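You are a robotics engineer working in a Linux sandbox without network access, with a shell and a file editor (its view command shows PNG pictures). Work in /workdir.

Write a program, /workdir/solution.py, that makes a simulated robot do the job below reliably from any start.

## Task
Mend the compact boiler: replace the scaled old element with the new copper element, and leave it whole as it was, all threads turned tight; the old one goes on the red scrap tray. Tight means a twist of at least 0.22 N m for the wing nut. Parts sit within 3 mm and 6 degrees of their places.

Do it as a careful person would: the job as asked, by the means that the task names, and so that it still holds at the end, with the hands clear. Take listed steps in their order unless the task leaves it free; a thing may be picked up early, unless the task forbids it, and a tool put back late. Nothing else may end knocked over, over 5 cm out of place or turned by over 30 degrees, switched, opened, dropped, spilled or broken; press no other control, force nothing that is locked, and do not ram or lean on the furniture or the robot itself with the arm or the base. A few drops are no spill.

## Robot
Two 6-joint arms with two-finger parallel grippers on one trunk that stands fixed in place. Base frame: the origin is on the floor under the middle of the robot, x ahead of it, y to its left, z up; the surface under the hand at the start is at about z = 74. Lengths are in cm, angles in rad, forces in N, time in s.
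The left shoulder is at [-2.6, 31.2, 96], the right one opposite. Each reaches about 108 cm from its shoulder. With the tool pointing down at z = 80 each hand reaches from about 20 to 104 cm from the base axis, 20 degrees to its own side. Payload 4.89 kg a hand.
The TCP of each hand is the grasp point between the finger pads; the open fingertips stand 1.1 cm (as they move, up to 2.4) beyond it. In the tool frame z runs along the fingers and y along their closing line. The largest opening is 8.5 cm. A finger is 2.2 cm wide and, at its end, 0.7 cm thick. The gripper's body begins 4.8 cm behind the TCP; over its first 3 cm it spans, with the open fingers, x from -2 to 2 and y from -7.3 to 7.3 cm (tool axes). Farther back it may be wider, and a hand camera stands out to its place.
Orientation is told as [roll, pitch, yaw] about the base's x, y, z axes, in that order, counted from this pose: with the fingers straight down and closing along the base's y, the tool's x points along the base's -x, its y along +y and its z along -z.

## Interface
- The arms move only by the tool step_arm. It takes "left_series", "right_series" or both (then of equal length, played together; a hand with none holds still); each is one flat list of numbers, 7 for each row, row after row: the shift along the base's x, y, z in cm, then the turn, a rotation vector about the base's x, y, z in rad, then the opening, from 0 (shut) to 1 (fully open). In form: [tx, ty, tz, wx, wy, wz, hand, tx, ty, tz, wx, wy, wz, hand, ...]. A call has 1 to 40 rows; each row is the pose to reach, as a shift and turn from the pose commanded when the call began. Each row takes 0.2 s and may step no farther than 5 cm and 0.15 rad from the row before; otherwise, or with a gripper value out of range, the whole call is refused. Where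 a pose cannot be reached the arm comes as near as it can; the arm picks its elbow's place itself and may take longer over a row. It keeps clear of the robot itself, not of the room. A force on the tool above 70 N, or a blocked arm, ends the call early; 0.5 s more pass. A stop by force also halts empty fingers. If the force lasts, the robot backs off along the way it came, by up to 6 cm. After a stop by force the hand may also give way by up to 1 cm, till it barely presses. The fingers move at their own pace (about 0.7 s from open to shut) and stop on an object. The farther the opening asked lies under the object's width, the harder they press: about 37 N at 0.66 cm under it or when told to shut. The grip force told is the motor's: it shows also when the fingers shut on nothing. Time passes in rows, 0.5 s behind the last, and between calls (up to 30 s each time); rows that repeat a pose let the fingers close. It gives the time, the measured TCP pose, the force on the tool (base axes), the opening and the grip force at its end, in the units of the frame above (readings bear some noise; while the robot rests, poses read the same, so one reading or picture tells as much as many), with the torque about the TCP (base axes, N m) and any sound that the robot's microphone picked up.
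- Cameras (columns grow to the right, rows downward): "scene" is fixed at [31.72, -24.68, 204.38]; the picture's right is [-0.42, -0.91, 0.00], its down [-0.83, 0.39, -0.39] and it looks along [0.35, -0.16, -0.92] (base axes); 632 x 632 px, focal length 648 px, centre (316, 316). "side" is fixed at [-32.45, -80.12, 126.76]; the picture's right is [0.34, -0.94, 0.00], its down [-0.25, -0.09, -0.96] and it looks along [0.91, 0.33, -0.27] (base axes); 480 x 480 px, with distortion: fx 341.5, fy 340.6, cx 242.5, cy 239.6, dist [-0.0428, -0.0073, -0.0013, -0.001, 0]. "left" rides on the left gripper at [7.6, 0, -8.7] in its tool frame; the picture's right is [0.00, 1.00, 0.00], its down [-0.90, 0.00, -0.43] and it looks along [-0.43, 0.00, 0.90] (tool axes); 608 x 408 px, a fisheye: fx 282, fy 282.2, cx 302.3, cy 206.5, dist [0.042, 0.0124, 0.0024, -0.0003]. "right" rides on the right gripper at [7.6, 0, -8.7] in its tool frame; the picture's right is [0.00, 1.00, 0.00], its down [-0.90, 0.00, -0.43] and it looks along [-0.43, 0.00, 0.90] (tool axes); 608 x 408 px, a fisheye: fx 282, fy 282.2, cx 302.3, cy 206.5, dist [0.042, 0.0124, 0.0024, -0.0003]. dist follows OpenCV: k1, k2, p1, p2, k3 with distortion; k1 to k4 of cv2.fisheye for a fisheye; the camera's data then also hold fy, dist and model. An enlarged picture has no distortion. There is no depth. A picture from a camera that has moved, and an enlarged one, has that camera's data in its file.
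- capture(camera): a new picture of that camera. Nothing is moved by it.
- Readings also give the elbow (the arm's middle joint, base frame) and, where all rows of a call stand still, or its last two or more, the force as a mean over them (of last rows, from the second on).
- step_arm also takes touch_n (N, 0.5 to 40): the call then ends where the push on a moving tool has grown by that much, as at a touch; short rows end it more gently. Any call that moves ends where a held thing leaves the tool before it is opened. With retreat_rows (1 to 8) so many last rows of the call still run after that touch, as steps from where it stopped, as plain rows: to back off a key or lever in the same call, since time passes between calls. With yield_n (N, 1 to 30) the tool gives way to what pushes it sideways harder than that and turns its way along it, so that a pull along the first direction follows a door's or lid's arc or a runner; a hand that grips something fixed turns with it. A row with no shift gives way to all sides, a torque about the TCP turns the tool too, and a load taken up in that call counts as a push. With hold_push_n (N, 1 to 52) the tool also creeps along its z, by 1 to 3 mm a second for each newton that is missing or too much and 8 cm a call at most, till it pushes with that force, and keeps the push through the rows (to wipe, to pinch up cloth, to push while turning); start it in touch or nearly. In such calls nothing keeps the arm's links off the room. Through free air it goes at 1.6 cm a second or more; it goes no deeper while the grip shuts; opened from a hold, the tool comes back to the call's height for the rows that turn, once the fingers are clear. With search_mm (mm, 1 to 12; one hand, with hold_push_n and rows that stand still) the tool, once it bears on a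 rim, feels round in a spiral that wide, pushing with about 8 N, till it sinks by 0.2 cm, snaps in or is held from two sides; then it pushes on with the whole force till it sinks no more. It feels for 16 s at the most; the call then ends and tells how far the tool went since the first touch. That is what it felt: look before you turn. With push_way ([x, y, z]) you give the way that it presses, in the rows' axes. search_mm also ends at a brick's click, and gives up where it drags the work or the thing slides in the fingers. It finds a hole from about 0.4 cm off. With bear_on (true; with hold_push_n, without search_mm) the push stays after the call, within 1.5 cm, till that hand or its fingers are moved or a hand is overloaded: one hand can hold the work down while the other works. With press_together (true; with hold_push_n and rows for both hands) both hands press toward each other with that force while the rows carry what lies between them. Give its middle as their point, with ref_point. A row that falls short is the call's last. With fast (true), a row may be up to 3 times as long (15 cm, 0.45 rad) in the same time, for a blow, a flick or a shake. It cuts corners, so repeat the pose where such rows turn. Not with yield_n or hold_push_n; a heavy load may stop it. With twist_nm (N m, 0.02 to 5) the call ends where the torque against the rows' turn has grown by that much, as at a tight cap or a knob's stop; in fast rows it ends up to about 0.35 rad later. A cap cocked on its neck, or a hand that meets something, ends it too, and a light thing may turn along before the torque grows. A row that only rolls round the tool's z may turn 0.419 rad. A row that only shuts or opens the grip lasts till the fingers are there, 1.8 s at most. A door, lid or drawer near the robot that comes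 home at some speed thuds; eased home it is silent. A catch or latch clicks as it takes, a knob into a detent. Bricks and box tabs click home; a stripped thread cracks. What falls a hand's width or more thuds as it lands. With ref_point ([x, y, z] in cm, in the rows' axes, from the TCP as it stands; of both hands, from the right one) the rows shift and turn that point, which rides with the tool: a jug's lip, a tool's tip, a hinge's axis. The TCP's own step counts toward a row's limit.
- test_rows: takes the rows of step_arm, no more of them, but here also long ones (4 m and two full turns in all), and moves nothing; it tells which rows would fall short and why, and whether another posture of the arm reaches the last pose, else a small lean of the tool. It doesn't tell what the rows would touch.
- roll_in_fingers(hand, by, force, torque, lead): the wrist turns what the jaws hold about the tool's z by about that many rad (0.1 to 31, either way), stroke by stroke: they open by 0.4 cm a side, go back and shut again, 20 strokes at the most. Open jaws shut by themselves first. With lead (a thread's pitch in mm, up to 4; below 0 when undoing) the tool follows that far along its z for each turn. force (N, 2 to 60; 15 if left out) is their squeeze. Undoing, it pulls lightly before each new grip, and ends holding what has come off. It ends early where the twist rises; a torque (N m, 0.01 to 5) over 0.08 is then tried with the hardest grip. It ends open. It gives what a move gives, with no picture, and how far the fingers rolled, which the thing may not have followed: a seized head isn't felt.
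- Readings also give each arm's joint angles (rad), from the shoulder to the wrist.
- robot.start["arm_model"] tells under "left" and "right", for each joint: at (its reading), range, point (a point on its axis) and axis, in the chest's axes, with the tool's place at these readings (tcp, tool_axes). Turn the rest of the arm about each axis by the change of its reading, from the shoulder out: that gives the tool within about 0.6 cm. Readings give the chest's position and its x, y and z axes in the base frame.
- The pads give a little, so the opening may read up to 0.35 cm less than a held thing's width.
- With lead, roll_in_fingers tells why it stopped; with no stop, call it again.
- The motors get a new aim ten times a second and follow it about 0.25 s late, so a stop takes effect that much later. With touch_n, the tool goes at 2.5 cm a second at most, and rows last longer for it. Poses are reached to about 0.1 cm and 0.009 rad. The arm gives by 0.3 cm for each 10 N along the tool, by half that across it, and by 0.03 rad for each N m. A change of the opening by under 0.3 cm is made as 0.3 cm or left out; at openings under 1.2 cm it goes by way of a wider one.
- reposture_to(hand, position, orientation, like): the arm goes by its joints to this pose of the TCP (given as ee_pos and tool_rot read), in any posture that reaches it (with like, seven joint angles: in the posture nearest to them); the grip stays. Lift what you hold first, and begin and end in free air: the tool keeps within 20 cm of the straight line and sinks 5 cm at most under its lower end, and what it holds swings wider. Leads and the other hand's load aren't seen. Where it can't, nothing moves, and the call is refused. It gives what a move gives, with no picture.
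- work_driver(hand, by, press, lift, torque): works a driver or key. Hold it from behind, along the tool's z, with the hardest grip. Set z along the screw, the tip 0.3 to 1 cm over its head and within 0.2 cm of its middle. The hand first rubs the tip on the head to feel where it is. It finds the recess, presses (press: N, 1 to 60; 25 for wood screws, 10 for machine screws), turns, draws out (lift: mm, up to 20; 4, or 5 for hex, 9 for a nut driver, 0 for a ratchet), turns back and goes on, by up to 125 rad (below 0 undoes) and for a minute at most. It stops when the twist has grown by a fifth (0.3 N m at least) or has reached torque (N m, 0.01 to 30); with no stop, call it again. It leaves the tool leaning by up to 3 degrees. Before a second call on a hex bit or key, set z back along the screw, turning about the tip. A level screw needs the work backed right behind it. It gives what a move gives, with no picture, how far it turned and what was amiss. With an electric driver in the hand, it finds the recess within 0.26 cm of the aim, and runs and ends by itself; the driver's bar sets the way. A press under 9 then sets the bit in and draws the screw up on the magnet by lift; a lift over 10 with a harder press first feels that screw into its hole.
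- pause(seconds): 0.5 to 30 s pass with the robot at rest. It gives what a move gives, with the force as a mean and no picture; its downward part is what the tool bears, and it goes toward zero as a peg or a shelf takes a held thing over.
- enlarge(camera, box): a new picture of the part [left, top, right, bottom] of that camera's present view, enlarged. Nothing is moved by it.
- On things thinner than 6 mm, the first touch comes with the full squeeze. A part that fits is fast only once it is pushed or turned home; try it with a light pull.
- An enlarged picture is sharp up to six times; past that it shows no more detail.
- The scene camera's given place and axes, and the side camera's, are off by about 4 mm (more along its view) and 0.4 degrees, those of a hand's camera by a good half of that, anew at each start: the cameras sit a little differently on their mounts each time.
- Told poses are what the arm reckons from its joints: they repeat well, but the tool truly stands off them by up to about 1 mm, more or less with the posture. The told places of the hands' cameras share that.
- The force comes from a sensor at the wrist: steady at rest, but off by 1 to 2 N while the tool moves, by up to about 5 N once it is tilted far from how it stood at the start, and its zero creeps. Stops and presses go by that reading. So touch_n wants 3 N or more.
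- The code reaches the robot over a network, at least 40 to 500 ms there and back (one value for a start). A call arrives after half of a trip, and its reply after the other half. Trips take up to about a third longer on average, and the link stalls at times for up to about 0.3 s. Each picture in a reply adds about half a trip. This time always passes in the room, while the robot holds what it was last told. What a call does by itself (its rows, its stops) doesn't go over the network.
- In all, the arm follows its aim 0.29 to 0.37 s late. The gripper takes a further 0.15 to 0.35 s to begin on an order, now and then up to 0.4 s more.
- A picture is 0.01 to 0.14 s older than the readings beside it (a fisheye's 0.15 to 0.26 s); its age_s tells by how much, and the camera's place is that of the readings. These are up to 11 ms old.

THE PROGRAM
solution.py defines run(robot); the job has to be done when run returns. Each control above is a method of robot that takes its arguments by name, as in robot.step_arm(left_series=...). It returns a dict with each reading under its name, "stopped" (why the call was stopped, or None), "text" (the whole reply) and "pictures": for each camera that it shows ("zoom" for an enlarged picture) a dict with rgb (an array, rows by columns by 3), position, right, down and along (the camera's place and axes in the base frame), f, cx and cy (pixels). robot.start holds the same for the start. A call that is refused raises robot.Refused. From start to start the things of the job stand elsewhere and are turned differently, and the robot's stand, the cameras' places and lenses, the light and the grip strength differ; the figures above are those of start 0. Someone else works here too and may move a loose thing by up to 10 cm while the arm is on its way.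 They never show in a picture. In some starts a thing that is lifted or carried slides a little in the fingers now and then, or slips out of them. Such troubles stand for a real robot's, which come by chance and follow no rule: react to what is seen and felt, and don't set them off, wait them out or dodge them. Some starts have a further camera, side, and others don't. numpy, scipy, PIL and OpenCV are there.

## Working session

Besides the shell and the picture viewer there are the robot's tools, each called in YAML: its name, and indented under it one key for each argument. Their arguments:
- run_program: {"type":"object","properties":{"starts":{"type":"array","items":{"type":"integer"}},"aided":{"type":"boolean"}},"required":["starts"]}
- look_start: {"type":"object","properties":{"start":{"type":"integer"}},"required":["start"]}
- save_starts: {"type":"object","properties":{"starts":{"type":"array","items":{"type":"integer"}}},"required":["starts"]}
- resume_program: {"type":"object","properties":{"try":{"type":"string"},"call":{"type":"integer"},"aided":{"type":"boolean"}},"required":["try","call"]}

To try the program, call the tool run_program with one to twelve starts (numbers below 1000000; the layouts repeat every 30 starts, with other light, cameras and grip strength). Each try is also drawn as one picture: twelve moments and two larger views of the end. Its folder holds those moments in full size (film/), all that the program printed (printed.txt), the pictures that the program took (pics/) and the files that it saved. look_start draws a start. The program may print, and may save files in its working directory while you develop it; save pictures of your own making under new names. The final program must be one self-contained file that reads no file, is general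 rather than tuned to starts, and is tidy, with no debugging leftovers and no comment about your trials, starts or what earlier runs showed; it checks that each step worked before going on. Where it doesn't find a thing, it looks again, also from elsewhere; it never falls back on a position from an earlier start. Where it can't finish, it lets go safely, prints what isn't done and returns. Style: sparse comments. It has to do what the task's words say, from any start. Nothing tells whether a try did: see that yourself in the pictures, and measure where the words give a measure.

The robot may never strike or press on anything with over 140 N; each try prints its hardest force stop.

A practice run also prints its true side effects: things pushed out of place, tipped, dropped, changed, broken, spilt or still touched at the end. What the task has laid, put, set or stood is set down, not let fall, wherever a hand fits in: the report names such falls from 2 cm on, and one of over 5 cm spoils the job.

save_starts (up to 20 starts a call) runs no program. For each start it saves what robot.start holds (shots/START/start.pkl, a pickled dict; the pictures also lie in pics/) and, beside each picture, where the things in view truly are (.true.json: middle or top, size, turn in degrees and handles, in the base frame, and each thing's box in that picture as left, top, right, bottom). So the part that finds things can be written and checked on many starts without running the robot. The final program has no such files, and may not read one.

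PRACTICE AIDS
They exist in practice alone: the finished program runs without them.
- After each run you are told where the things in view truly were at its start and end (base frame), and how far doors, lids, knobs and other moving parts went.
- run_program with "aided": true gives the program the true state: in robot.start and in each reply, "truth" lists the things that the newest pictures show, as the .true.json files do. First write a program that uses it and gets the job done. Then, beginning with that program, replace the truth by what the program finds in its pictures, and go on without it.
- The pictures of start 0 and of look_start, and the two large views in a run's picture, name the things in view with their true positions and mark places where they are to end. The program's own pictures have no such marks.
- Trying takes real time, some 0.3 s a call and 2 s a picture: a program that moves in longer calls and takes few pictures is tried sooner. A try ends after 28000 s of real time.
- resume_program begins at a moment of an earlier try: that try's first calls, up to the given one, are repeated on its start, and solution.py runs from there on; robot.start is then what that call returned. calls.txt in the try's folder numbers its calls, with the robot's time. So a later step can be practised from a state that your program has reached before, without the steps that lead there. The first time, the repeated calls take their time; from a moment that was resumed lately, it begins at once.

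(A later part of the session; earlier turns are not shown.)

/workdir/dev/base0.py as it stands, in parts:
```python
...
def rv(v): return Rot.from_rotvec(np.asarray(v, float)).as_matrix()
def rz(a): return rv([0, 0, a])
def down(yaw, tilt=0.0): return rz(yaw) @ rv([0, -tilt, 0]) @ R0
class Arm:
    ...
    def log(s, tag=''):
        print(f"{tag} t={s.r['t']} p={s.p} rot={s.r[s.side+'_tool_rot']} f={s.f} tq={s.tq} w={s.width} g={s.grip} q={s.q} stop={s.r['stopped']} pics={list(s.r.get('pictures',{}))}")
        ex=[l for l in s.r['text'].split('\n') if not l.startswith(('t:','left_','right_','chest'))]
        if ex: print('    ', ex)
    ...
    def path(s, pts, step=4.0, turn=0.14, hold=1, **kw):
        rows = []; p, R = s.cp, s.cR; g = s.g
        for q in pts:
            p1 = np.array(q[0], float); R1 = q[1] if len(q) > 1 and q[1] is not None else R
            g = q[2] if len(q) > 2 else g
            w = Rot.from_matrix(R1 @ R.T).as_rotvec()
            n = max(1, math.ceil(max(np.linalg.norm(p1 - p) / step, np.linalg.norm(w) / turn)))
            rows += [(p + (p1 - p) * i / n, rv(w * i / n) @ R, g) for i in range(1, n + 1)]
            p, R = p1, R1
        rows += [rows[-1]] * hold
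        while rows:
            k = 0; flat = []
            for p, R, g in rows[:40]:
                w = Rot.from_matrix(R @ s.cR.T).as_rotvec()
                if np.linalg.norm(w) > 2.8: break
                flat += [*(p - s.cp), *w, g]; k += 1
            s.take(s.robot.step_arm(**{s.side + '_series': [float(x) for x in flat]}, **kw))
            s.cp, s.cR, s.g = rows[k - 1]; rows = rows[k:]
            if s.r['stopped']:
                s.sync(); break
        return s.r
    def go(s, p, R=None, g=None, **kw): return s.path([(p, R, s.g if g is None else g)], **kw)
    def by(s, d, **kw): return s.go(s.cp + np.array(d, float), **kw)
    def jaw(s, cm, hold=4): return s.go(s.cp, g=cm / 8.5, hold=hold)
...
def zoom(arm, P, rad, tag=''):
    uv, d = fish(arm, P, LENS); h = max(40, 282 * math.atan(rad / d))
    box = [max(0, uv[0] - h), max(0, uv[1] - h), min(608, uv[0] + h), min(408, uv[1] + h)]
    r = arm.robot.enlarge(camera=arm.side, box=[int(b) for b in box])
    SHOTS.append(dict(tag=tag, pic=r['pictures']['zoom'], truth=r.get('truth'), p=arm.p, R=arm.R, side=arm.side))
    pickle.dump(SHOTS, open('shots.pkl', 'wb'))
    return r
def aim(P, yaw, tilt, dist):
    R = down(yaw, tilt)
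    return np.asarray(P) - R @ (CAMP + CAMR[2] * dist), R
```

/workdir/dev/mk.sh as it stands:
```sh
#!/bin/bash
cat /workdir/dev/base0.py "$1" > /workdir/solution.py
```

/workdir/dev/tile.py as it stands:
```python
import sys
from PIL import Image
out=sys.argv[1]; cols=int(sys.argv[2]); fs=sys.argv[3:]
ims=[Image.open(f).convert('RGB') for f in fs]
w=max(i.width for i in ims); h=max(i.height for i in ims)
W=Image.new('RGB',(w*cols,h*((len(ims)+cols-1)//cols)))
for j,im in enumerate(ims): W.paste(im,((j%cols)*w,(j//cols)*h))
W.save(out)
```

View /tmp/a.png

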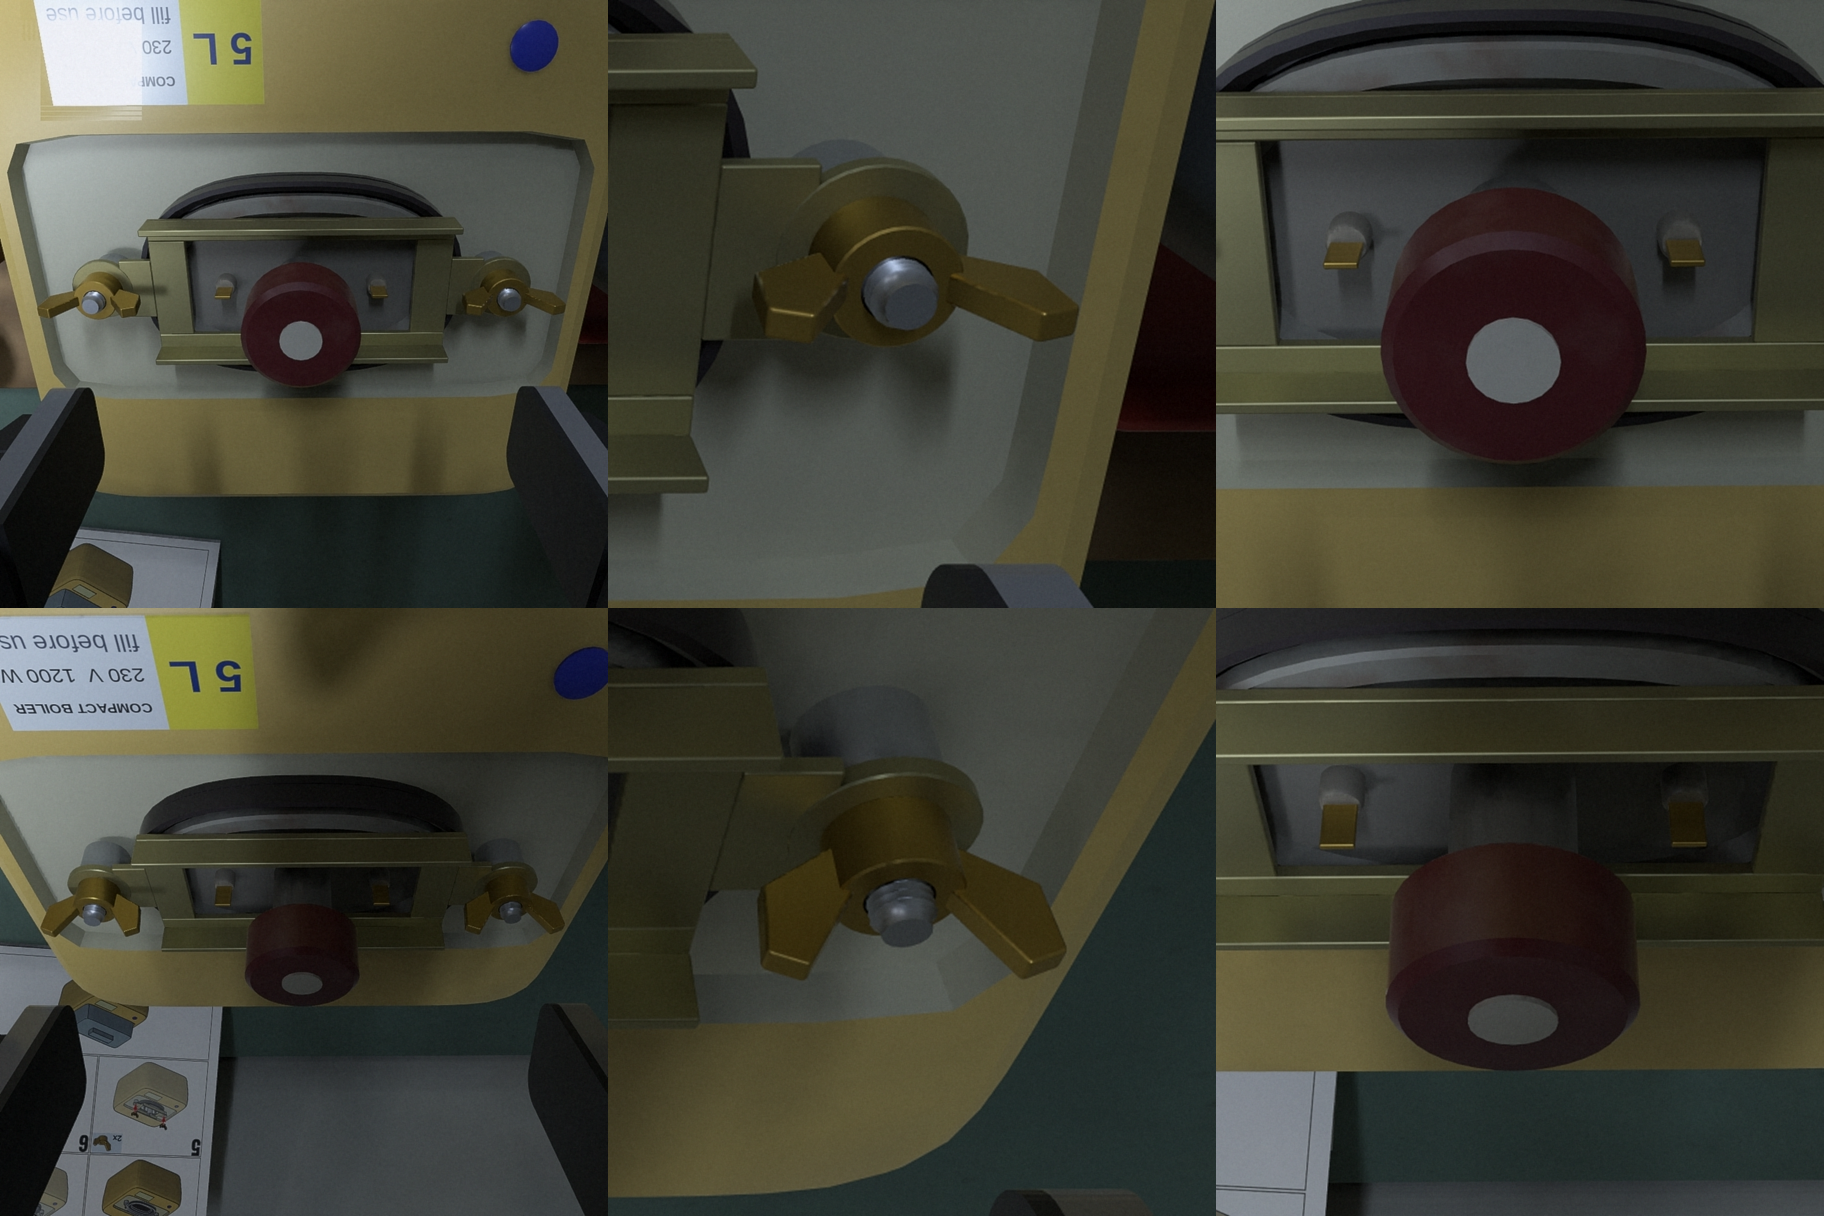

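View /tmp/b.png

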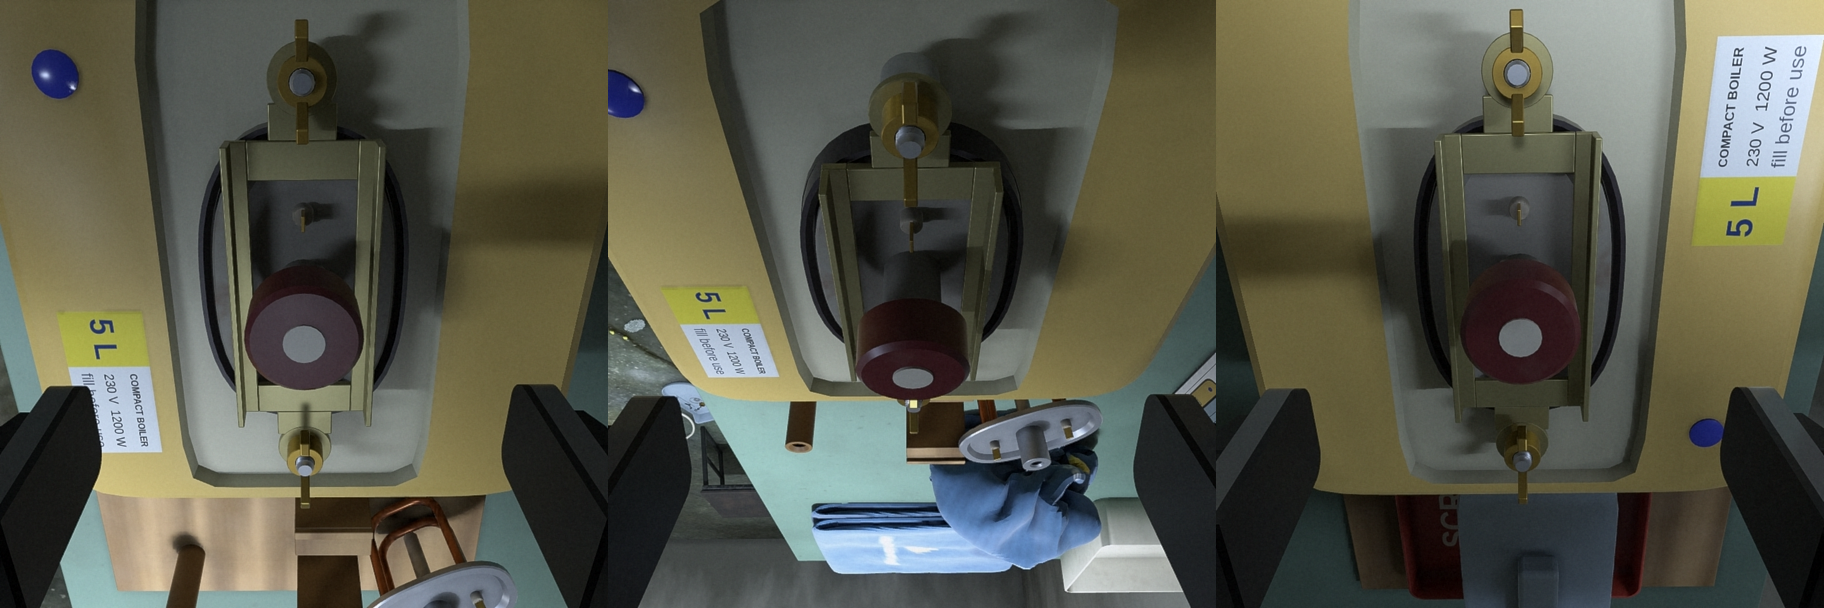

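```bash
cd /workdir/dev && python3 - <<'E'
s=open('base0.py').read()
s=s.replace("if not l.startswith(('t:','left_','right_','chest'))","if not l.startswith(('t:','left_','right_','chest','left joints','right joints'))")
s=s.replace("print(f\"{tag} t={s.r['t']} p={s.p} rot={s.r[s.side+'_tool_rot']} f={s.f} tq={s.tq} w={s.width} g={s.grip} q={s.q} stop={s.r['stopped']} pics={list(s.r.get('pictures',{}))}\")",
 "print(f\"{tag} t={s.r['t']} p={s.p} rot={s.r[s.side+'_tool_rot']} f={s.f} tq={s.tq} w={s.width} g={s.grip}\")")
s+='''
def tr(r, name):
    return [(t['centre'], t['yaw'], t['tilt']) for t in r.get('truth', []) if t['name'] == name]
def settle(a, p, R, n=3):
    a.go(p, R)
    for i in range(n):
        e = np.asarray(p) - a.p; w = Rot.from_matrix(R @ a.R.T).as_rotvec()
        print('   settle', e, w)
        if np.linalg.norm(e) < 0.02 and np.linalg.norm(w) < 0.003: break
        a.go(a.cp + e, rv(w) @ a.cR, hold=0)
'''
open('base0.py','w').write(s)
E
cat > e3.py <<'E'
def run(robot):
    L=Arm(robot,'left'); Rr=Arm(robot,'right')
    C=np.array([80.03,25.2,0]); yaw=math.radians(2.3); B=rz(yaw)
    W=lambda x,y,z: C+B@np.array([x,y,z])
    for yw,tl,d,P,rad in [(0,0.2,30,W(-3,-27,82),16),(-1.3,0.5,30,W(-3,-27,82),16),(0,0.7,32,W(-3,-27,82),16)]:
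        p,R=aim(P,yaw+yw,tl,d)
        L.go(p,R); L.log()
        zoom(L,P,rad,'rack')
    L.go(W(0,0,102),down(yaw),g=6/8.5)
    robot.capture(camera='left')
    settle(L,W(0,7.8,97),down(yaw))
    L.jaw(4.6)
    settle(L,W(0,7.8,94.0),down(yaw)); L.log('at nut')
    zoom(L,W(0,7.8,92.5),4,'atnut')
    L.jaw(3.3); L.log('grip')
    zoom(L,W(0,7.8,92.5),4,'atnut')
    for i in range(8):
        L.go(L.cp,rz(0.1)@L.cR,hold=2); L.log('turn'); print(tr(L.r,'wing nut'))
    for i in range(4):
        L.go(L.cp,rz(0.55)@L.cR,hold=2); L.log('turn'); print(tr(L.r,'wing nut'))
    zoom(L,W(0,7.8,92.5),4,'atnut')
E
./mk.sh e3.py
```

```text
(no output)
```

resume_program:
  try: "003_start8"
  call: 12
  aided: true

```text
start 8: the program ran to its end; ended at 78 s after 33 calls; force stops 0; side effects: sh nut0 is still touched; picture: runs/005_start8/film.png
truly, at the start (base frame, cm): new copper element middle [90.1, -2.5, 81.3], turned 27.0 degrees; service cover middle [80.0, 25.2, 93.6], turned -88.0 degrees; red scrap tray top [78.9, 51.6, 75.6], turned -88.0 degrees; scrap tray middle [78.9, 51.6, 76.7], turned -88.0 degrees; compact boiler middle [81.0, 25.2, 83.9], turned -88.0 degrees
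truly, at the end (base frame, cm): oval gasket middle [79.5, 25.3, 90.0], turned -85.0 degrees; new copper element middle [90.1, -2.5, 81.3], turned 28.0 degrees; clamp frame middle [79.5, 25.3, 91.5], turned -85.0 degrees; wing nut middle [78.9, 33.1, 92.2], turned -97.0 degrees; wing nut middle [80.1, 17.5, 92.2], turned -85.0 degrees; stem thermostat middle [79.5, 25.3, 90.2], turned -85.0 degrees; service cover middle [77.9, 51.7, 82.4], turned -88.0 degrees; scaled old element middle [79.5, 25.3, 87.1], turned -85.0 degrees; compact boiler middle [80.4, 25.4, 83.9], turned -85.0 degrees; repair board middle [78.8, 25.1, 79.7], turned -88.0 degrees; scrap tray middle [78.9, 51.6, 76.7], turned -88.0 degrees
]
at nut t=53.0 p=[79.75 32.89 94.11] rot=[-0.005, 0.0, 0.038] f=[23.1  2.3  2.3] tq=[ 0.05 -0.39  0.25] w=4.71 g=0.1
grip t=56.7 p=[79.75 33.2  94.12] rot=[-0.006, -0.003, 0.039] f=[23.3 10.2  2.9] tq=[ 0.14 -0.52  0.17] w=3.15 g=6.1
turn t=58.6 p=[79.75 33.33 94.06] rot=[-0.003, -0.003, 0.141] f=[22.1 11.9  2.1] tq=[ 0.28 -0.52  0.2 ] w=3.12 g=4.4
[([78.9, 33.1, 92.2], -97.0, 0), ([80.1, 17.6, 92.2], -85.0, 0)]
turn t=60.1 p=[79.56 33.31 94.  ] rot=[-0.004, 0.0, 0.236] f=[16.2 12.7  3. ] tq=[ 0.14 -0.24  0.17] w=3.09 g=3.7
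[([78.9, 33.1, 92.2], -97.0, 0), ([80.1, 17.6, 92.2], -85.0, 0)]
turn t=61.6 p=[79.35 33.25 93.91] rot=[-0.005, 0.007, 0.339] f=[10.7  9.3  1.2] tq=[ 0.21 -0.12  0.16] w=3.21 g=4.9
[([78.9, 33.1, 92.2], -97.0, 0), ([80.1, 17.5, 92.2], -85.0, 0)]
turn t=63.2 p=[79.16 33.13 93.85] rot=[0.001, 0.012, 0.433] f=[4.2 9.2 0.4] tq=[ 0.14 -0.07  0.1 ] w=3.15 g=4.5
[([78.9, 33.1, 92.2], -97.0, 0), ([80.1, 17.5, 92.2], -85.0, 0)]
turn t=64.5 p=[78.99 32.88 93.75] rot=[-0.004, 0.021, 0.527] f=[-1.6  2.5  0.1] tq=[ 0.06 -0.17  0.01] w=3.39 g=1.6
     ['stopped in row 3 (left hand): the held thing left the tool; the commanded pose is now the measured one']
[([78.9, 33.1, 92.2], -97.0, 0), ([80.1, 17.5, 92.2], -85.0, 0)]
turn t=66.1 p=[79.02 32.87 93.77] rot=[-0.001, 0.021, 0.625] f=[-0.2  0.3 -0.5] tq=[-0.05 -0.03  0.  ] w=3.36 g=0.0
[([78.9, 33.1, 92.2], -97.0, 0), ([80.1, 17.5, 92.2], -85.0, 0)]
turn t=67.7 p=[79.01 32.87 93.77] rot=[-0.002, 0.021, 0.724] f=[-1.  -0.4  0.2] tq=[ 0.03 -0.14  0.02] w=3.36 g=0.0
[([78.9, 33.1, 92.2], -97.0, 0), ([80.1, 17.5, 92.2], -85.0, 0)]
turn t=69.2 p=[79.01 32.87 93.76] rot=[-0.002, 0.021, 0.826] f=[-0.4 -0.1 -0.7] tq=[ 0.   -0.07  0.  ] w=3.36 g=0.0
[([78.9, 33.1, 92.2], -97.0, 0), ([80.1, 17.5, 92.2], -85.0, 0)]
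turn t=71.3 p=[78.99 32.88 93.74] rot=[0.0, 0.021, 1.376] f=[-0.5 -0.5 -0.1] tq=[ 0.06 -0.06  0.  ] w=3.36 g=0.0
[([78.9, 33.1, 92.2], -97.0, 0), ([80.1, 17.5, 92.2], -85.0, 0)]
turn t=73.5 p=[79.01 32.89 93.76] rot=[0.0, 0.021, 1.927] f=[-0.7 -0.3 -0.9] tq=[ 0.05 -0.09  0.  ] w=3.36 g=0.0
[([78.9, 33.1, 92.2], -97.0, 0), ([80.1, 17.5, 92.2], -85.0, 0)]
turn t=75.6 p=[78.98 32.89 93.74] rot=[0.0, 0.021, 2.473] f=[ 0.3  0.1 -0.3] tq=[-0.01  0.05 -0.01] w=3.36 g=0.0
[([78.9, 33.1, 92.2], -97.0, 0), ([80.1, 17.5, 92.2], -85.0, 0)]
turn t=77.7 p=[79.09 32.97 93.7 ] rot=[0.0, 0.022, 3.023] f=[3.  3.9 0.1] tq=[ 0.1   0.05 -0.15] w=3.57 g=19.1
[([78.9, 33.1, 92.2], -97.0, 0), ([80.1, 17.5, 92.2], -85.0, 0)]
```

```bash
cd /workdir; head -c 1500 runs/005_start8/printed.txt; python3 dev/tile.py /tmp/a.png 3 $(ls runs/005_start8/pics/*zoom.png | tail -6)
```

```text
 t=29.3 p=[69.27 -2.24 98.97] rot=[0.0, -0.202, 0.04] f=[-0.2  0.2  0.3] tq=[-0.05  0.   -0.01] w=8.52 g=0.1
 t=32.8 p=[74.01 10.96 95.63] rot=[0.0, -0.503, -1.262] f=[-0.1 -1.7  0.5] tq=[ 0.21 -0.06  0.03] w=8.52 g=0.1
 t=35.5 p=[65.11  2.17 94.23] rot=[0.035, -0.637, -0.443] f=[-0.1 -0.8  1.2] tq=[0.07 0.08 0.02] w=8.52 g=0.1
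     ['left hand out of reach, approached as far as the arm can: row 7 (row 7: the arm would meet the other arm; short by 1.0 cm and 0.07 rad)']
   settle [-4.713 -4.816 -0.79 ] [ 0.267 -0.043  0.377]
   settle [-0.023  0.064 -0.04 ] [-0.     0.005  0.001]
   settle [-0.003  0.034 -0.03 ] [ 0.    -0.003  0.002]
   settle [-4.713 -4.756 -0.8  ] [ 0.26  -0.041  0.377]
   settle [-0.503 -0.196 -0.17 ] [-0.001  0.016 -0.009]
   settle [-0.223 -0.006 -0.09 ] [-0.003  0.003 -0.004]
at nut t=53.0 p=[79.75 32.89 94.11] rot=[-0.005, 0.0, 0.038] f=[23.1  2.3  2.3] tq=[ 0.05 -0.39  0.25] w=4.71 g=0.1
grip t=56.7 p=[79.75 33.2  94.12] rot=[-0.006, -0.003, 0.039] f=[23.3 10.2  2.9] tq=[ 0.14 -0.52  0.17] w=3.15 g=6.1
turn t=58.6 p=[79.75 33.33 94.06] rot=[-0.003, -0.003, 0.141] f=[22.1 11.9  2.1] tq=[ 0.28 -0.52  0.2 ] w=3.12 g=4.4
[([78.9, 33.1, 92.2], -97.0, 0), ([80.1, 17.6, 92.2], -85.0, 0)]
turn t=60.1 p=[79.56 33.31 94.  ] rot=[-0.004, 0.0, 0.236] f=[16.2 12.7  3. ] tq=[ 0.14 -0.24  0.17] w=3.09 g=3.7
[([78.9, 33.1, 92.2], -97.0, 0), ([80.1, 17.6, 92.2], -85.0, 0)]
turn t=61.6 p=[79.35 33.25 93.91] rot=[-0.005, 0.007, 0.339] f=[10.7  9.3  1.2] tq=[ 0.21 -0.12
```

View /tmp/a.png

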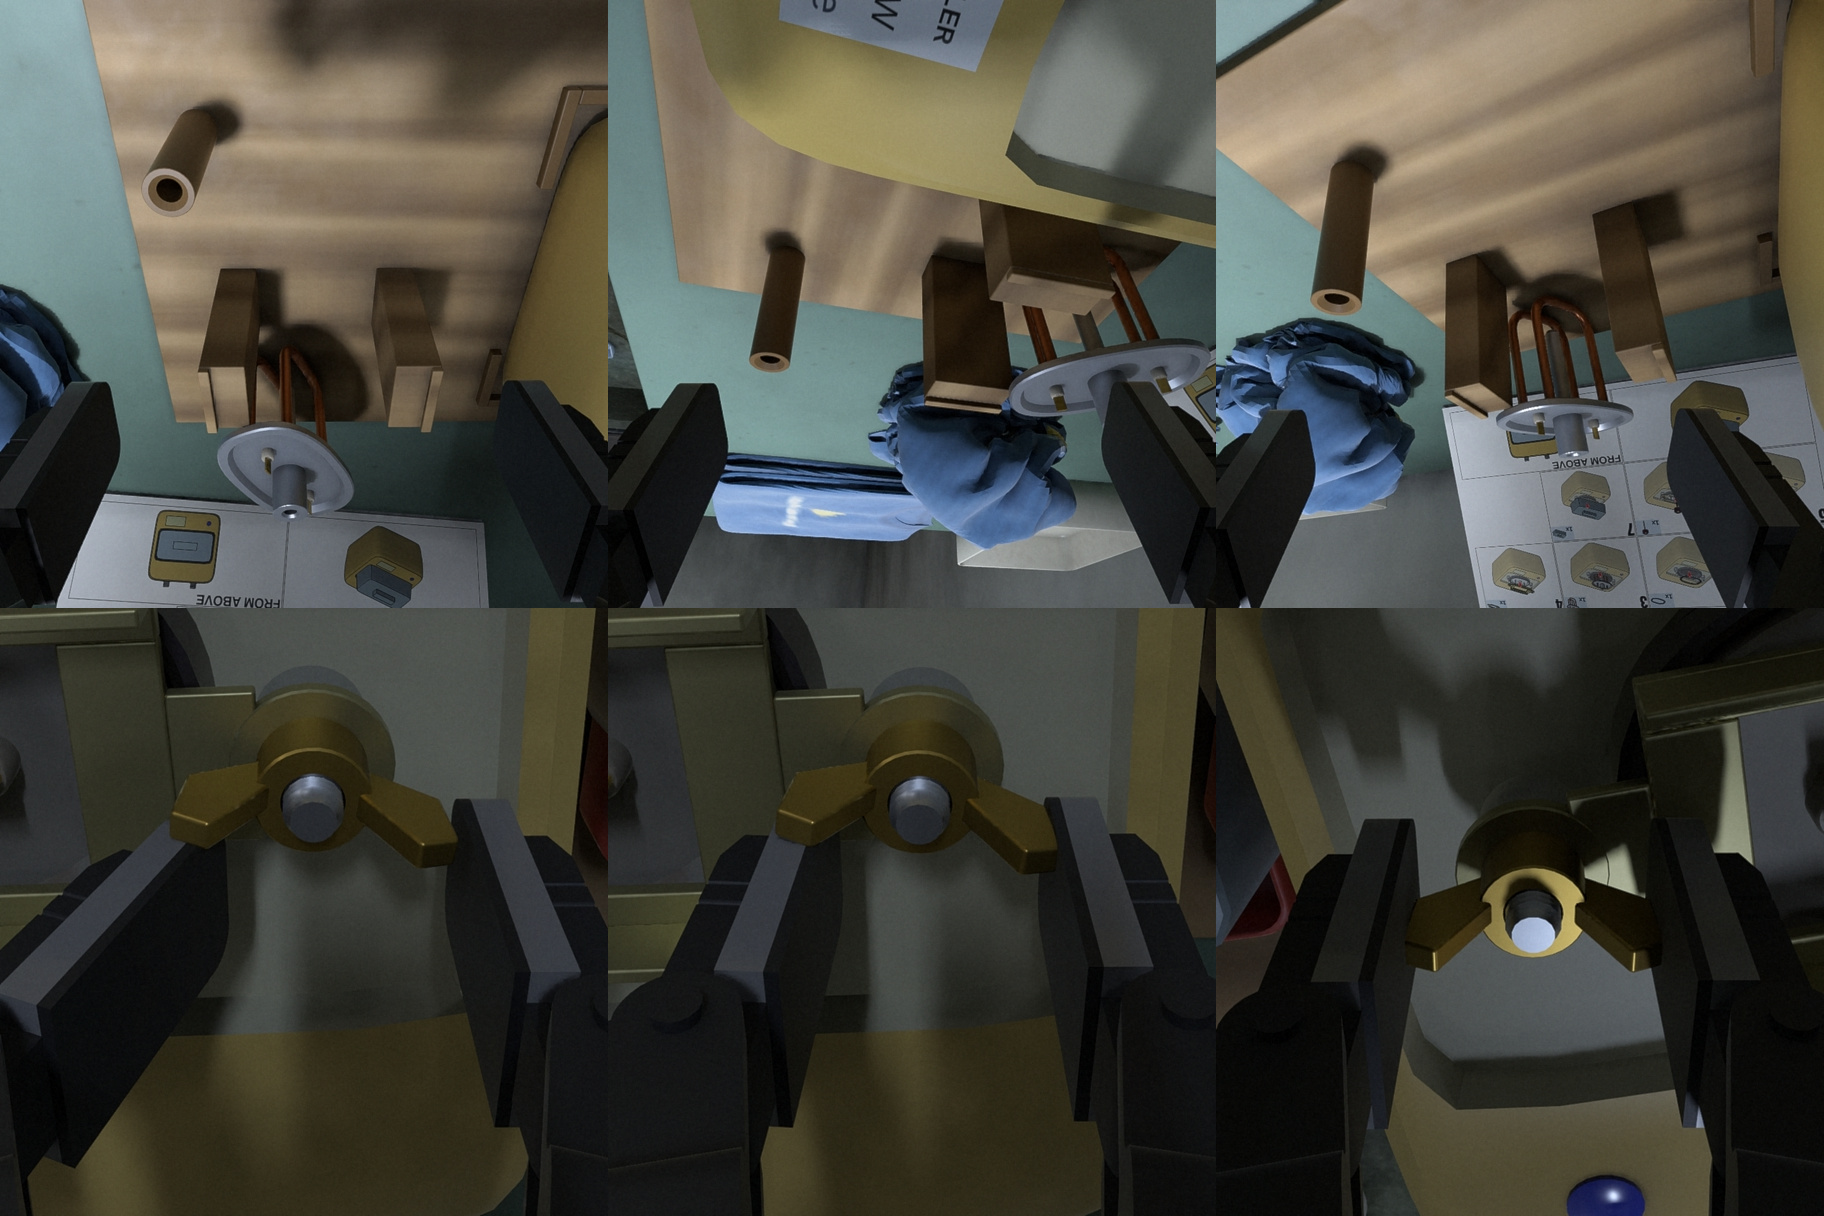

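```bash
cd /workdir; cat > dev/rect.py <<'E'
import pickle,json,numpy as np,cv2,math
def proj(pic,P):
    d=P-np.array(pic['position']); c=np.stack([d@np.array(pic[k]) for k in('right','down','along')],-1)
    x,y=c[...,0]/c[...,2],c[...,1]/c[...,2]
    return np.stack([pic['cx']+pic['f']*x,pic['cy']+pic['f']*y],-1)
ims=[]
for i in [0,1,2,3,5,6,7,8,9,10,12,13]:
    s=pickle.load(open(f'shots/{i}/start.pkl','rb'))
    t=json.load(open(f'shots/{i}/pics/000_scene.true.json'))
    tt=t if isinstance(t,list) else t.get('things',t)
    c=[x for x in tt if x['name']=='service cover'][0]; a=math.radians(c['yaw']+90)
    B=np.array([[math.cos(a),-math.sin(a)],[math.sin(a),math.cos(a)]])
    e=[x for x in tt if x['name']=='new copper element'][0]
    tr=[x for x in tt if x['name']=='red scrap tray'][0]
    loc=lambda p:B.T@(np.array(p[:2])-c['centre'][:2])
    print(i,'el',loc(e['centre']).round(1),e['yaw']-c['yaw'],'tray',loc(tr['top']).round(1),'Lbase',loc([6,42]).round(0),'Rbase',loc([6,-42]).round(0))
    S=4.4
    X,Y=np.meshgrid(45-np.arange(int(80*S))/S,65-np.arange(int(140*S))/S,indexing='ij')
    P=np.concatenate([np.stack([X,Y],-1)@B.T+c['centre'][:2],np.full(X.shape+(1,),74.3)],-1)
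    pic=s['pictures']['scene']; uv=proj(pic,P).astype(np.float32)
    im=cv2.remap(pic['rgb'],uv[...,0],uv[...,1],cv2.INTER_LINEAR).copy()
    im=(255*(im/255.)**0.7).astype(np.uint8)
    for x in range(-30,45,10):
        for y in range(-70,65,10):
            cv2.circle(im,(int((65-y)*S),int((45-x)*S)),3 if x==0 or y==0 else 1,(255,0,255),-1)
    cv2.putText(im,str(i),(5,20),0,0.7,(255,255,0),2)
    ims.append(im)
W=np.vstack([np.hstack(ims[k:k+3]) for k in range(0,12,3)])
cv2.imwrite('/tmp/a.png',W[...,::-1])
E
python3 dev/rect.py
```

```text
0 el [  9.9 -27.4] -46.0 tray [-0.2 26.5] Lbase [-103.   17.] Rbase [-55. -52.]
1 el [  7.4 -26.8] 194.0 tray [-0.  26.5] Lbase [-80.  26.] Rbase [-85. -58.]
2 el [ 12.5 -26.5] 101.0 tray [ 0.3 26.4] Lbase [-84.  25.] Rbase [-65. -57.]
3 el [  9.1 -28.1] 193.0 tray [ 0.2 26.5] Lbase [-86.  37.] Rbase [-68. -45.]
5 el [ 10.2 -29.8] 196.0 tray [ 0.2 26.5] Lbase [-80.  22.] Rbase [-77. -62.]
6 el [  6.4 -27.6] 20.0 tray [ 0.  26.5] Lbase [-72.  30.] Rbase [-85. -53.]
7 el [ 10.4 -27.9] -49.0 tray [-0.1 26.5] Lbase [-78.  29.] Rbase [-86. -55.]
8 el [  9.1 -28. ] 115.0 tray [-0.2 26.4] Lbase [-73.  19.] Rbase [-76. -65.]
9 el [ 11.  -27.2] 234.0 tray [ 0.1 26.5] Lbase [-100.   15.] Rbase [-57. -57.]
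10 el [ -5.1 -26.9] 115.0 tray [-0.1 26.5] Lbase [-86.  27.] Rbase [-64. -54.]
12 el [ 11.4 -29.1] 91.0 tray [-0.1 26.4] Lbase [-73.  34.] Rbase [-78. -49.]
13 el [ -7.6 -28.7] 32.0 tray [ 0.1 26.5] Lbase [-102.    9.] Rbase [-58. -62.]
```

View /tmp/a.png

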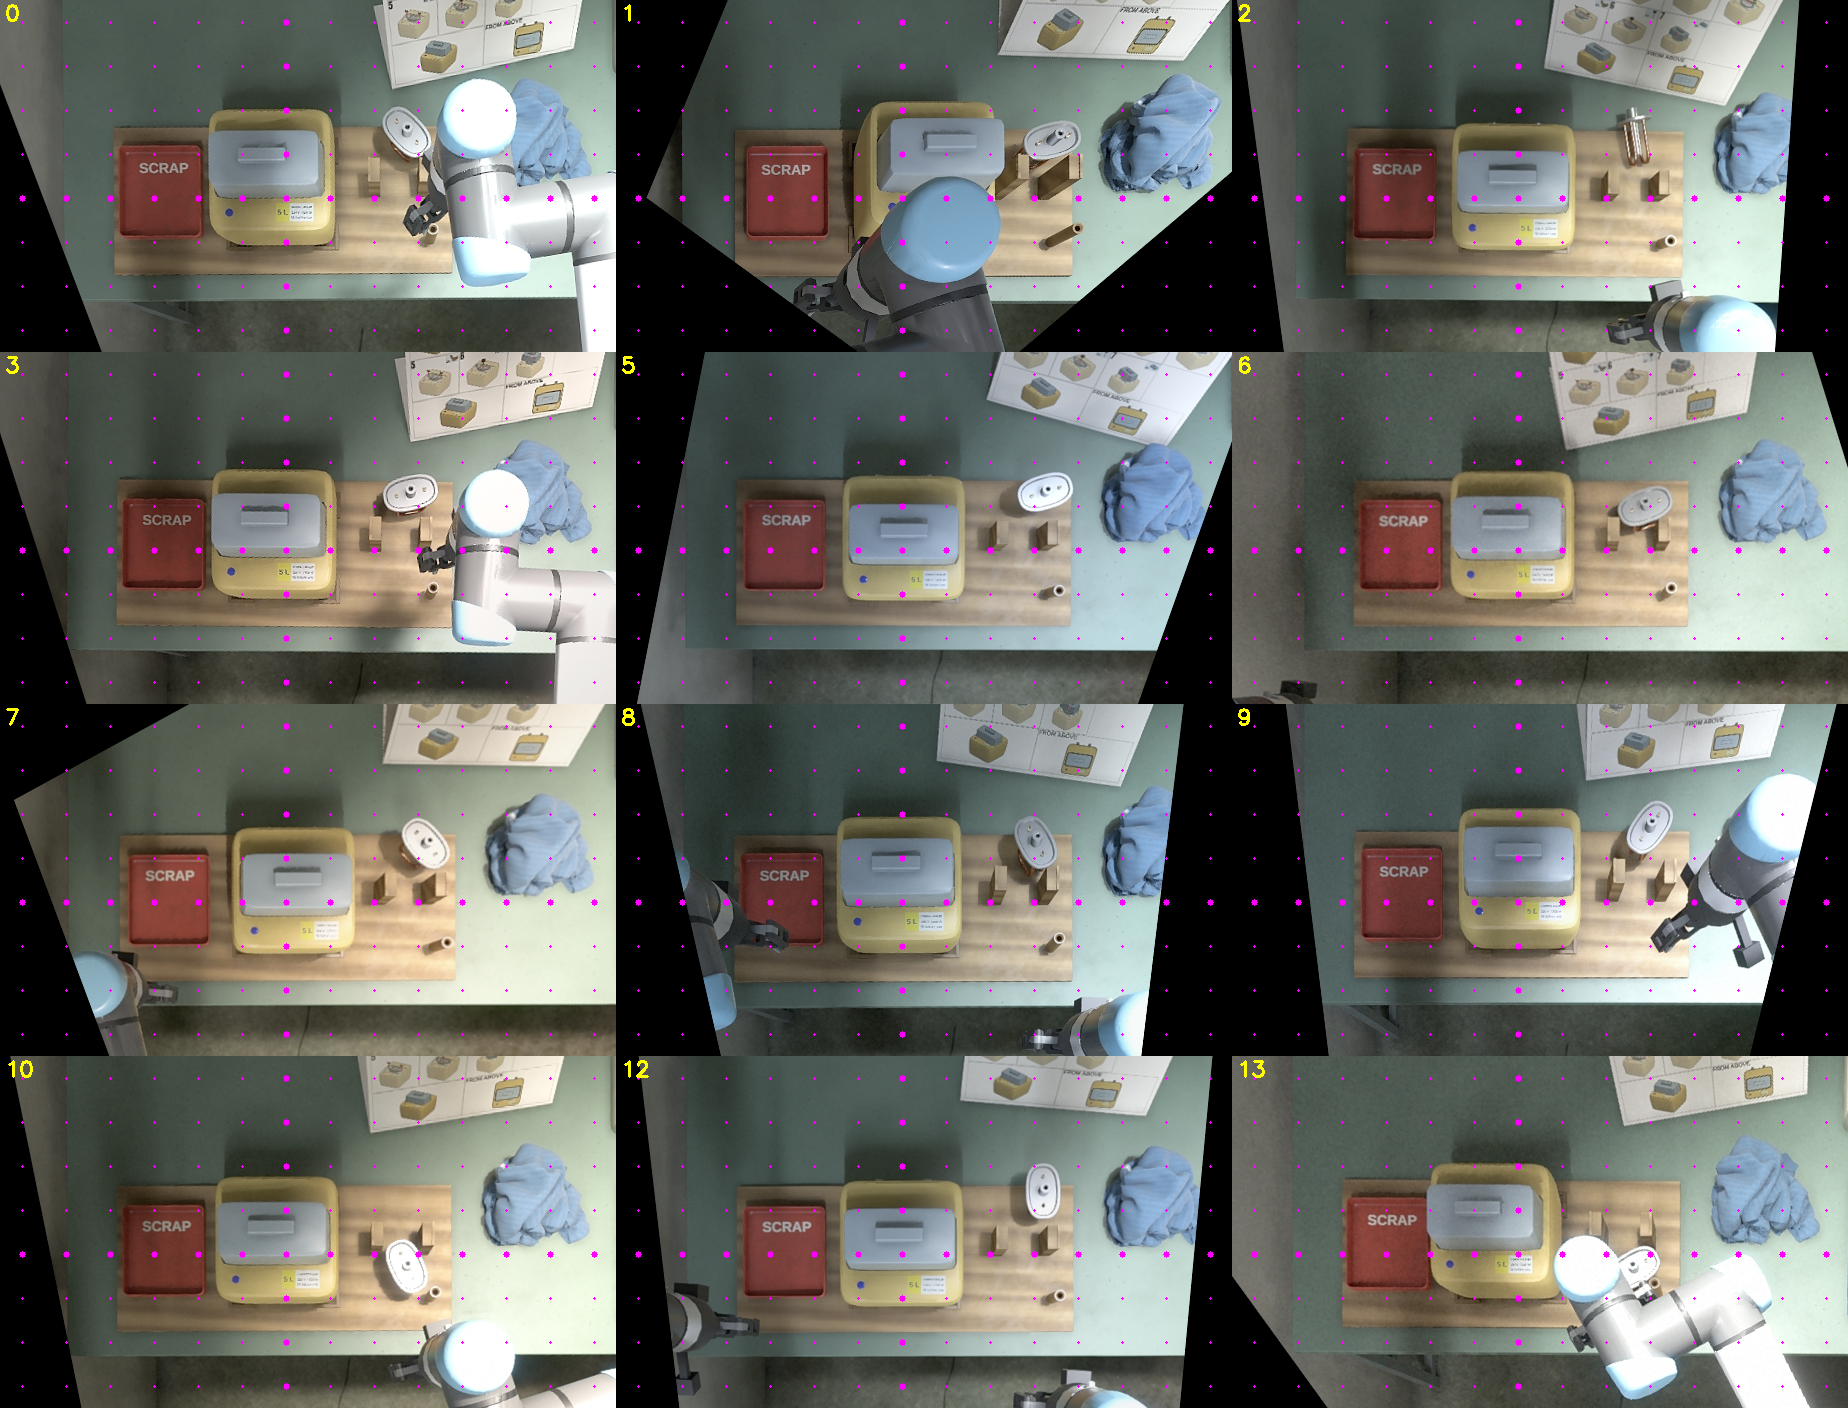

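```bash
cd /workdir/dev && cat > tri.py <<'E'
import pickle,numpy as np,math
np.set_printoptions(precision=2,suppress=True)
def ray(pic,u,v):
    d=np.array(pic['along'])+np.array(pic['right'])*(u-pic['cx'])/pic['f']+np.array(pic['down'])*(v-pic['cy'])/pic['f']
    return np.array(pic['position']),d/np.linalg.norm(d)
def tri(obs):
    A=np.zeros((3,3));b=np.zeros(3)
    for pic,u,v in obs:
        o,d=ray(pic,u,v);M=np.eye(3)-np.outer(d,d);A+=M;b+=M@o
    return np.linalg.solve(A,b)
a=math.radians(2.3);B=np.array([[math.cos(a),-math.sin(a),0],[math.sin(a),math.cos(a),0],[0,0,1]]);C=np.array([80.03,25.2,0])
loc=lambda P:B.T@(P-C)
if __name__=='__main__':
    S=[s['pic'] for s in pickle.load(open('/workdir/runs/005_start8/shots.pkl','rb'))]
    print('tube',loc(tri([(S[0],169,189),(S[1],769-608,359),(S[2],1336-1216,299)])))
    print('boss',tri([(S[0],291,511),(S[2],1573-1216,453)]))
E
python3 tri.py
python3 - <<'E'
s=open('/workdir/dev/base0.py').read()
s=s.replace("if s.r['stopped']:\n","if s.r['stopped'] or 'out of reach' in s.r['text']:\n")
s=s.replace("        a.go(a.cp + e, rv(w) @ a.cR, hold=0)\n","        a.go(a.cp + e, rv(w) @ a.cR, hold=0)\n    a.cp, a.cR = np.array(p, float), R\n")
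open('/workdir/dev/base0.py','w').write(s)
E
cat > e4.py <<'E'
def run(robot):
    L=Arm(robot,'left'); Rr=Arm(robot,'right')
    C=np.array([80.03,25.2,0]); yaw=math.radians(2.3); B=rz(yaw)
    W=lambda x,y,z: C+B@np.array([x,y,z])
    Rr.go([40,-35,115])
    robot.capture(camera='left')
    settle(L,W(0,7.8,97),down(yaw))
    L.jaw(4.6)
    settle(L,W(0,7.8,94.2),down(yaw)); L.log('at nut')
    L.jaw(0); L.log('grip')
    zoom(L,W(0,7.8,92.5),4,'atnut')
    for i in range(8):
        L.go(L.cp,rz(0.04)@L.cR,hold=2); L.log('turn'); print(tr(L.r,'wing nut')[0])
    for i in range(4):
        L.go(L.cp,rz(0.65)@L.cR,hold=2); L.log('turn'); print(tr(L.r,'wing nut')[0])
    a=0.32+2.6
    for k in range(16):
        L.jaw(4.6,hold=2)
        z=tr(L.r,'wing nut')[0][0][2]
        L.go(W(0,7.8,z+2),down(yaw+a-math.pi),turn=0.4) if abs(z+2-L.cp[2])<1e-6 else (L.go(L.cp,down(yaw+a-math.pi),turn=0.4),L.go(W(0,7.8,z+2)))
        L.jaw(0,hold=2); L.log('grip')
        L.go(L.cp,down(yaw+a-math.pi/2),turn=0.4,hold=0);
        L.go(L.cp,down(yaw+a),turn=0.4); L.log('turned'); print(k,tr(L.r,'wing nut')[0])
        L.by([0,0,0.15],hold=2); L.log('pull'); print(k,tr(L.r,'wing nut')[0])
        if L.f[2]>-1.5 and k>2: break
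        L.by([0,0,-0.15],hold=0)
    zoom(L,W(0,7.8,93.5),4,'atnut')
E
./mk.sh e4.py
```

```text
tube [-10.4  -33.22  83.01]
boss [90.44 -2.21 87.09]
```

resume_program:
  try: "003_start8"
  call: 12
  aided: true

```text
start 8: the program ran to its end; ended at 193 s after 98 calls; force stops 0; side effects: sh nut0 is still touched; picture: runs/006_start8/film.png
truly, at the start (base frame, cm): new copper element middle [90.1, -2.5, 81.3], turned 27.0 degrees; service cover middle [80.0, 25.2, 93.6], turned -88.0 degrees; red scrap tray top [78.9, 51.6, 75.6], turned -88.0 degrees; scrap tray middle [78.9, 51.6, 76.7], turned -88.0 degrees; compact boiler middle [81.0, 25.2, 83.9], turned -88.0 degrees
truly, at the end (base frame, cm): oval gasket middle [80.0, 25.2, 90.0], turned -88.0 degrees; new copper element middle [90.1, -2.4, 81.3], turned 27.0 degrees; clamp frame middle [80.0, 25.2, 91.5], turned -88.0 degrees; wing nut middle [79.7, 33.0, 92.6], turned -9.0 degrees; wing nut middle [80.4, 17.5, 92.2], turned -88.0 degrees; stem thermostat middle [80.0, 25.2, 90.2], turned -88.0 degrees; service cover middle [78.0, 51.7, 82.4], turned -88.0 degrees; scaled old element middle [80.0, 25.2, 87.1], turned -88.0 degrees; compact boiler middle [81.0, 25.3, 83.9], turned -88.0 degrees; repair board middle [78.8, 25.1, 79.7], turned -88.0 degrees; scrap tray middle [78.9, 51.7, 76.7], turned -88.0 degrees
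2.3 p=[79.71 32.94 94.11] rot=[-0.002, 0.005, -0.18] f=[-1.2 -3.5  0. ] tq=[ 0.09 -0.1   0.02] w=1.47 g=46.5
turned t=115.9 p=[79.69 32.95 94.19] rot=[0.002, 0.005, 2.963] f=[ 0.2 -3.   0. ] tq=[ 0.02 -0.01 -0.03] w=1.47 g=47.0
3 ([79.7, 33.0, 92.2], 172.0, 0)
pull t=117.4 p=[79.69 32.95 94.19] rot=[0.003, 0.005, 2.962] f=[-0.2 -0.7 -2.9] tq=[0.   0.01 0.05] w=1.47 g=47.7
3 ([79.7, 33.0, 92.2], 172.0, 0)
grip t=126.5 p=[79.69 32.94 94.17] rot=[-0.007, 0.002, -0.182] f=[-1.1 -2.3  0.7] tq=[-0.03 -0.06  0.01] w=1.47 g=46.8
turned t=130.1 p=[79.7  32.92 94.25] rot=[0.002, 0.007, 2.965] f=[-0.9 -2.6  1.4] tq=[-0.09 -0.09 -0.03] w=1.47 g=47.0
4 ([79.7, 33.0, 92.3], -9.0, 0)
pull t=131.6 p=[79.7  32.92 94.25] rot=[0.002, 0.007, 2.964] f=[-1.2 -0.1 -3.1] tq=[-0.11 -0.16  0.04] w=1.47 g=46.7
4 ([79.7, 33.0, 92.3], -9.0, 0)
grip t=141.8 p=[79.72 32.95 94.28] rot=[-0.007, 0.0, -0.18] f=[-0.6 -2.3 -0.8] tq=[-0.01  0.   -0.01] w=1.47 g=47.1
turned t=145.5 p=[79.68 32.95 94.34] rot=[-0.002, 0.002, 2.965] f=[-0.3  0.   2.2] tq=[-0.01 -0.03 -0.04] w=1.47 g=46.7
5 ([79.7, 33.0, 92.4], 171.0, 0)
pull t=147.0 p=[79.68 32.95 94.34] rot=[-0.002, 0.002, 2.963] f=[-0.4 -0.2 -3.1] tq=[ 0.   -0.08  0.03] w=1.47 g=46.9
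5 ([79.7, 33.0, 92.4], 171.0, 0)
grip t=157.7 p=[79.68 32.96 94.38] rot=[-0.005, 0.002, -0.177] f=[-1.1 -2.  -0.5] tq=[-0.06 -0.1   0.01] w=1.47 g=46.4
turned t=161.4 p=[79.71 32.93 94.43] rot=[0.0, 0.005, 2.962] f=[-1.4 -3.1  1. ] tq=[-0.01 -0.1  -0.04] w=1.47 g=47.0
6 ([79.7, 33.0, 92.4], -9.0, 0)
pull t=163.0 p=[79.71 32.93 94.43] rot=[0.0, 0.004, 2.959] f=[-1.1 -0.7 -3.6] tq=[-0.01 -0.16  0.03] w=1.47 g=46.6
6 ([79.7, 33.0, 92.4], -9.0, 0)
grip t=172.1 p=[79.68 32.95 94.34] rot=[-0.005, 0.005, -0.183] f=[-0.9 -2.2 -0.3] tq=[-0.03 -0.05  0.  ] w=1.47 g=46.7
turned t=175.7 p=[79.7  32.95 94.4 ] rot=[0.0, 0.006, 2.958] f=[ 0.  -3.2  0. ] tq=[ 0.04 -0.05 -0.03] w=1.47 g=46.9
7 ([79.7, 33.0, 92.5], 171.0, 0)
pull t=177.2 p=[79.7  32.94 94.4 ] rot=[0.0, 0.006, 2.958] f=[-0.5 -1.2 -2.7] tq=[ 0.07 -0.03  0.03] w=1.47 g=46.6
7 ([79.7, 33.0, 92.5], 171.0, 0)
grip t=187.5 p=[79.69 32.95 94.5 ] rot=[-0.004, 0.005, -0.178] f=[-0.7  0.7 -0.7] tq=[-0.03 -0.09 -0.01] w=1.47 g=46.7
turned t=191.2 p=[79.7  32.94 94.56] rot=[-0.003, 0.005, 2.965] f=[-0.9  0.1  2.4] tq=[ 0.04 -0.08 -0.04] w=1.47 g=47.3
8 ([79.7, 33.0, 92.6], -9.0, 0)
pull t=192.7 p=[79.7  32.94 94.56] rot=[-0.003, 0.005, 2.965] f=[-0.7 -0.2 -0.1] tq=[ 0.04 -0.11  0.03] w=1.47 g=47.4
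8 ([79.7, 33.0, 92.6], -9.0, 0)
```

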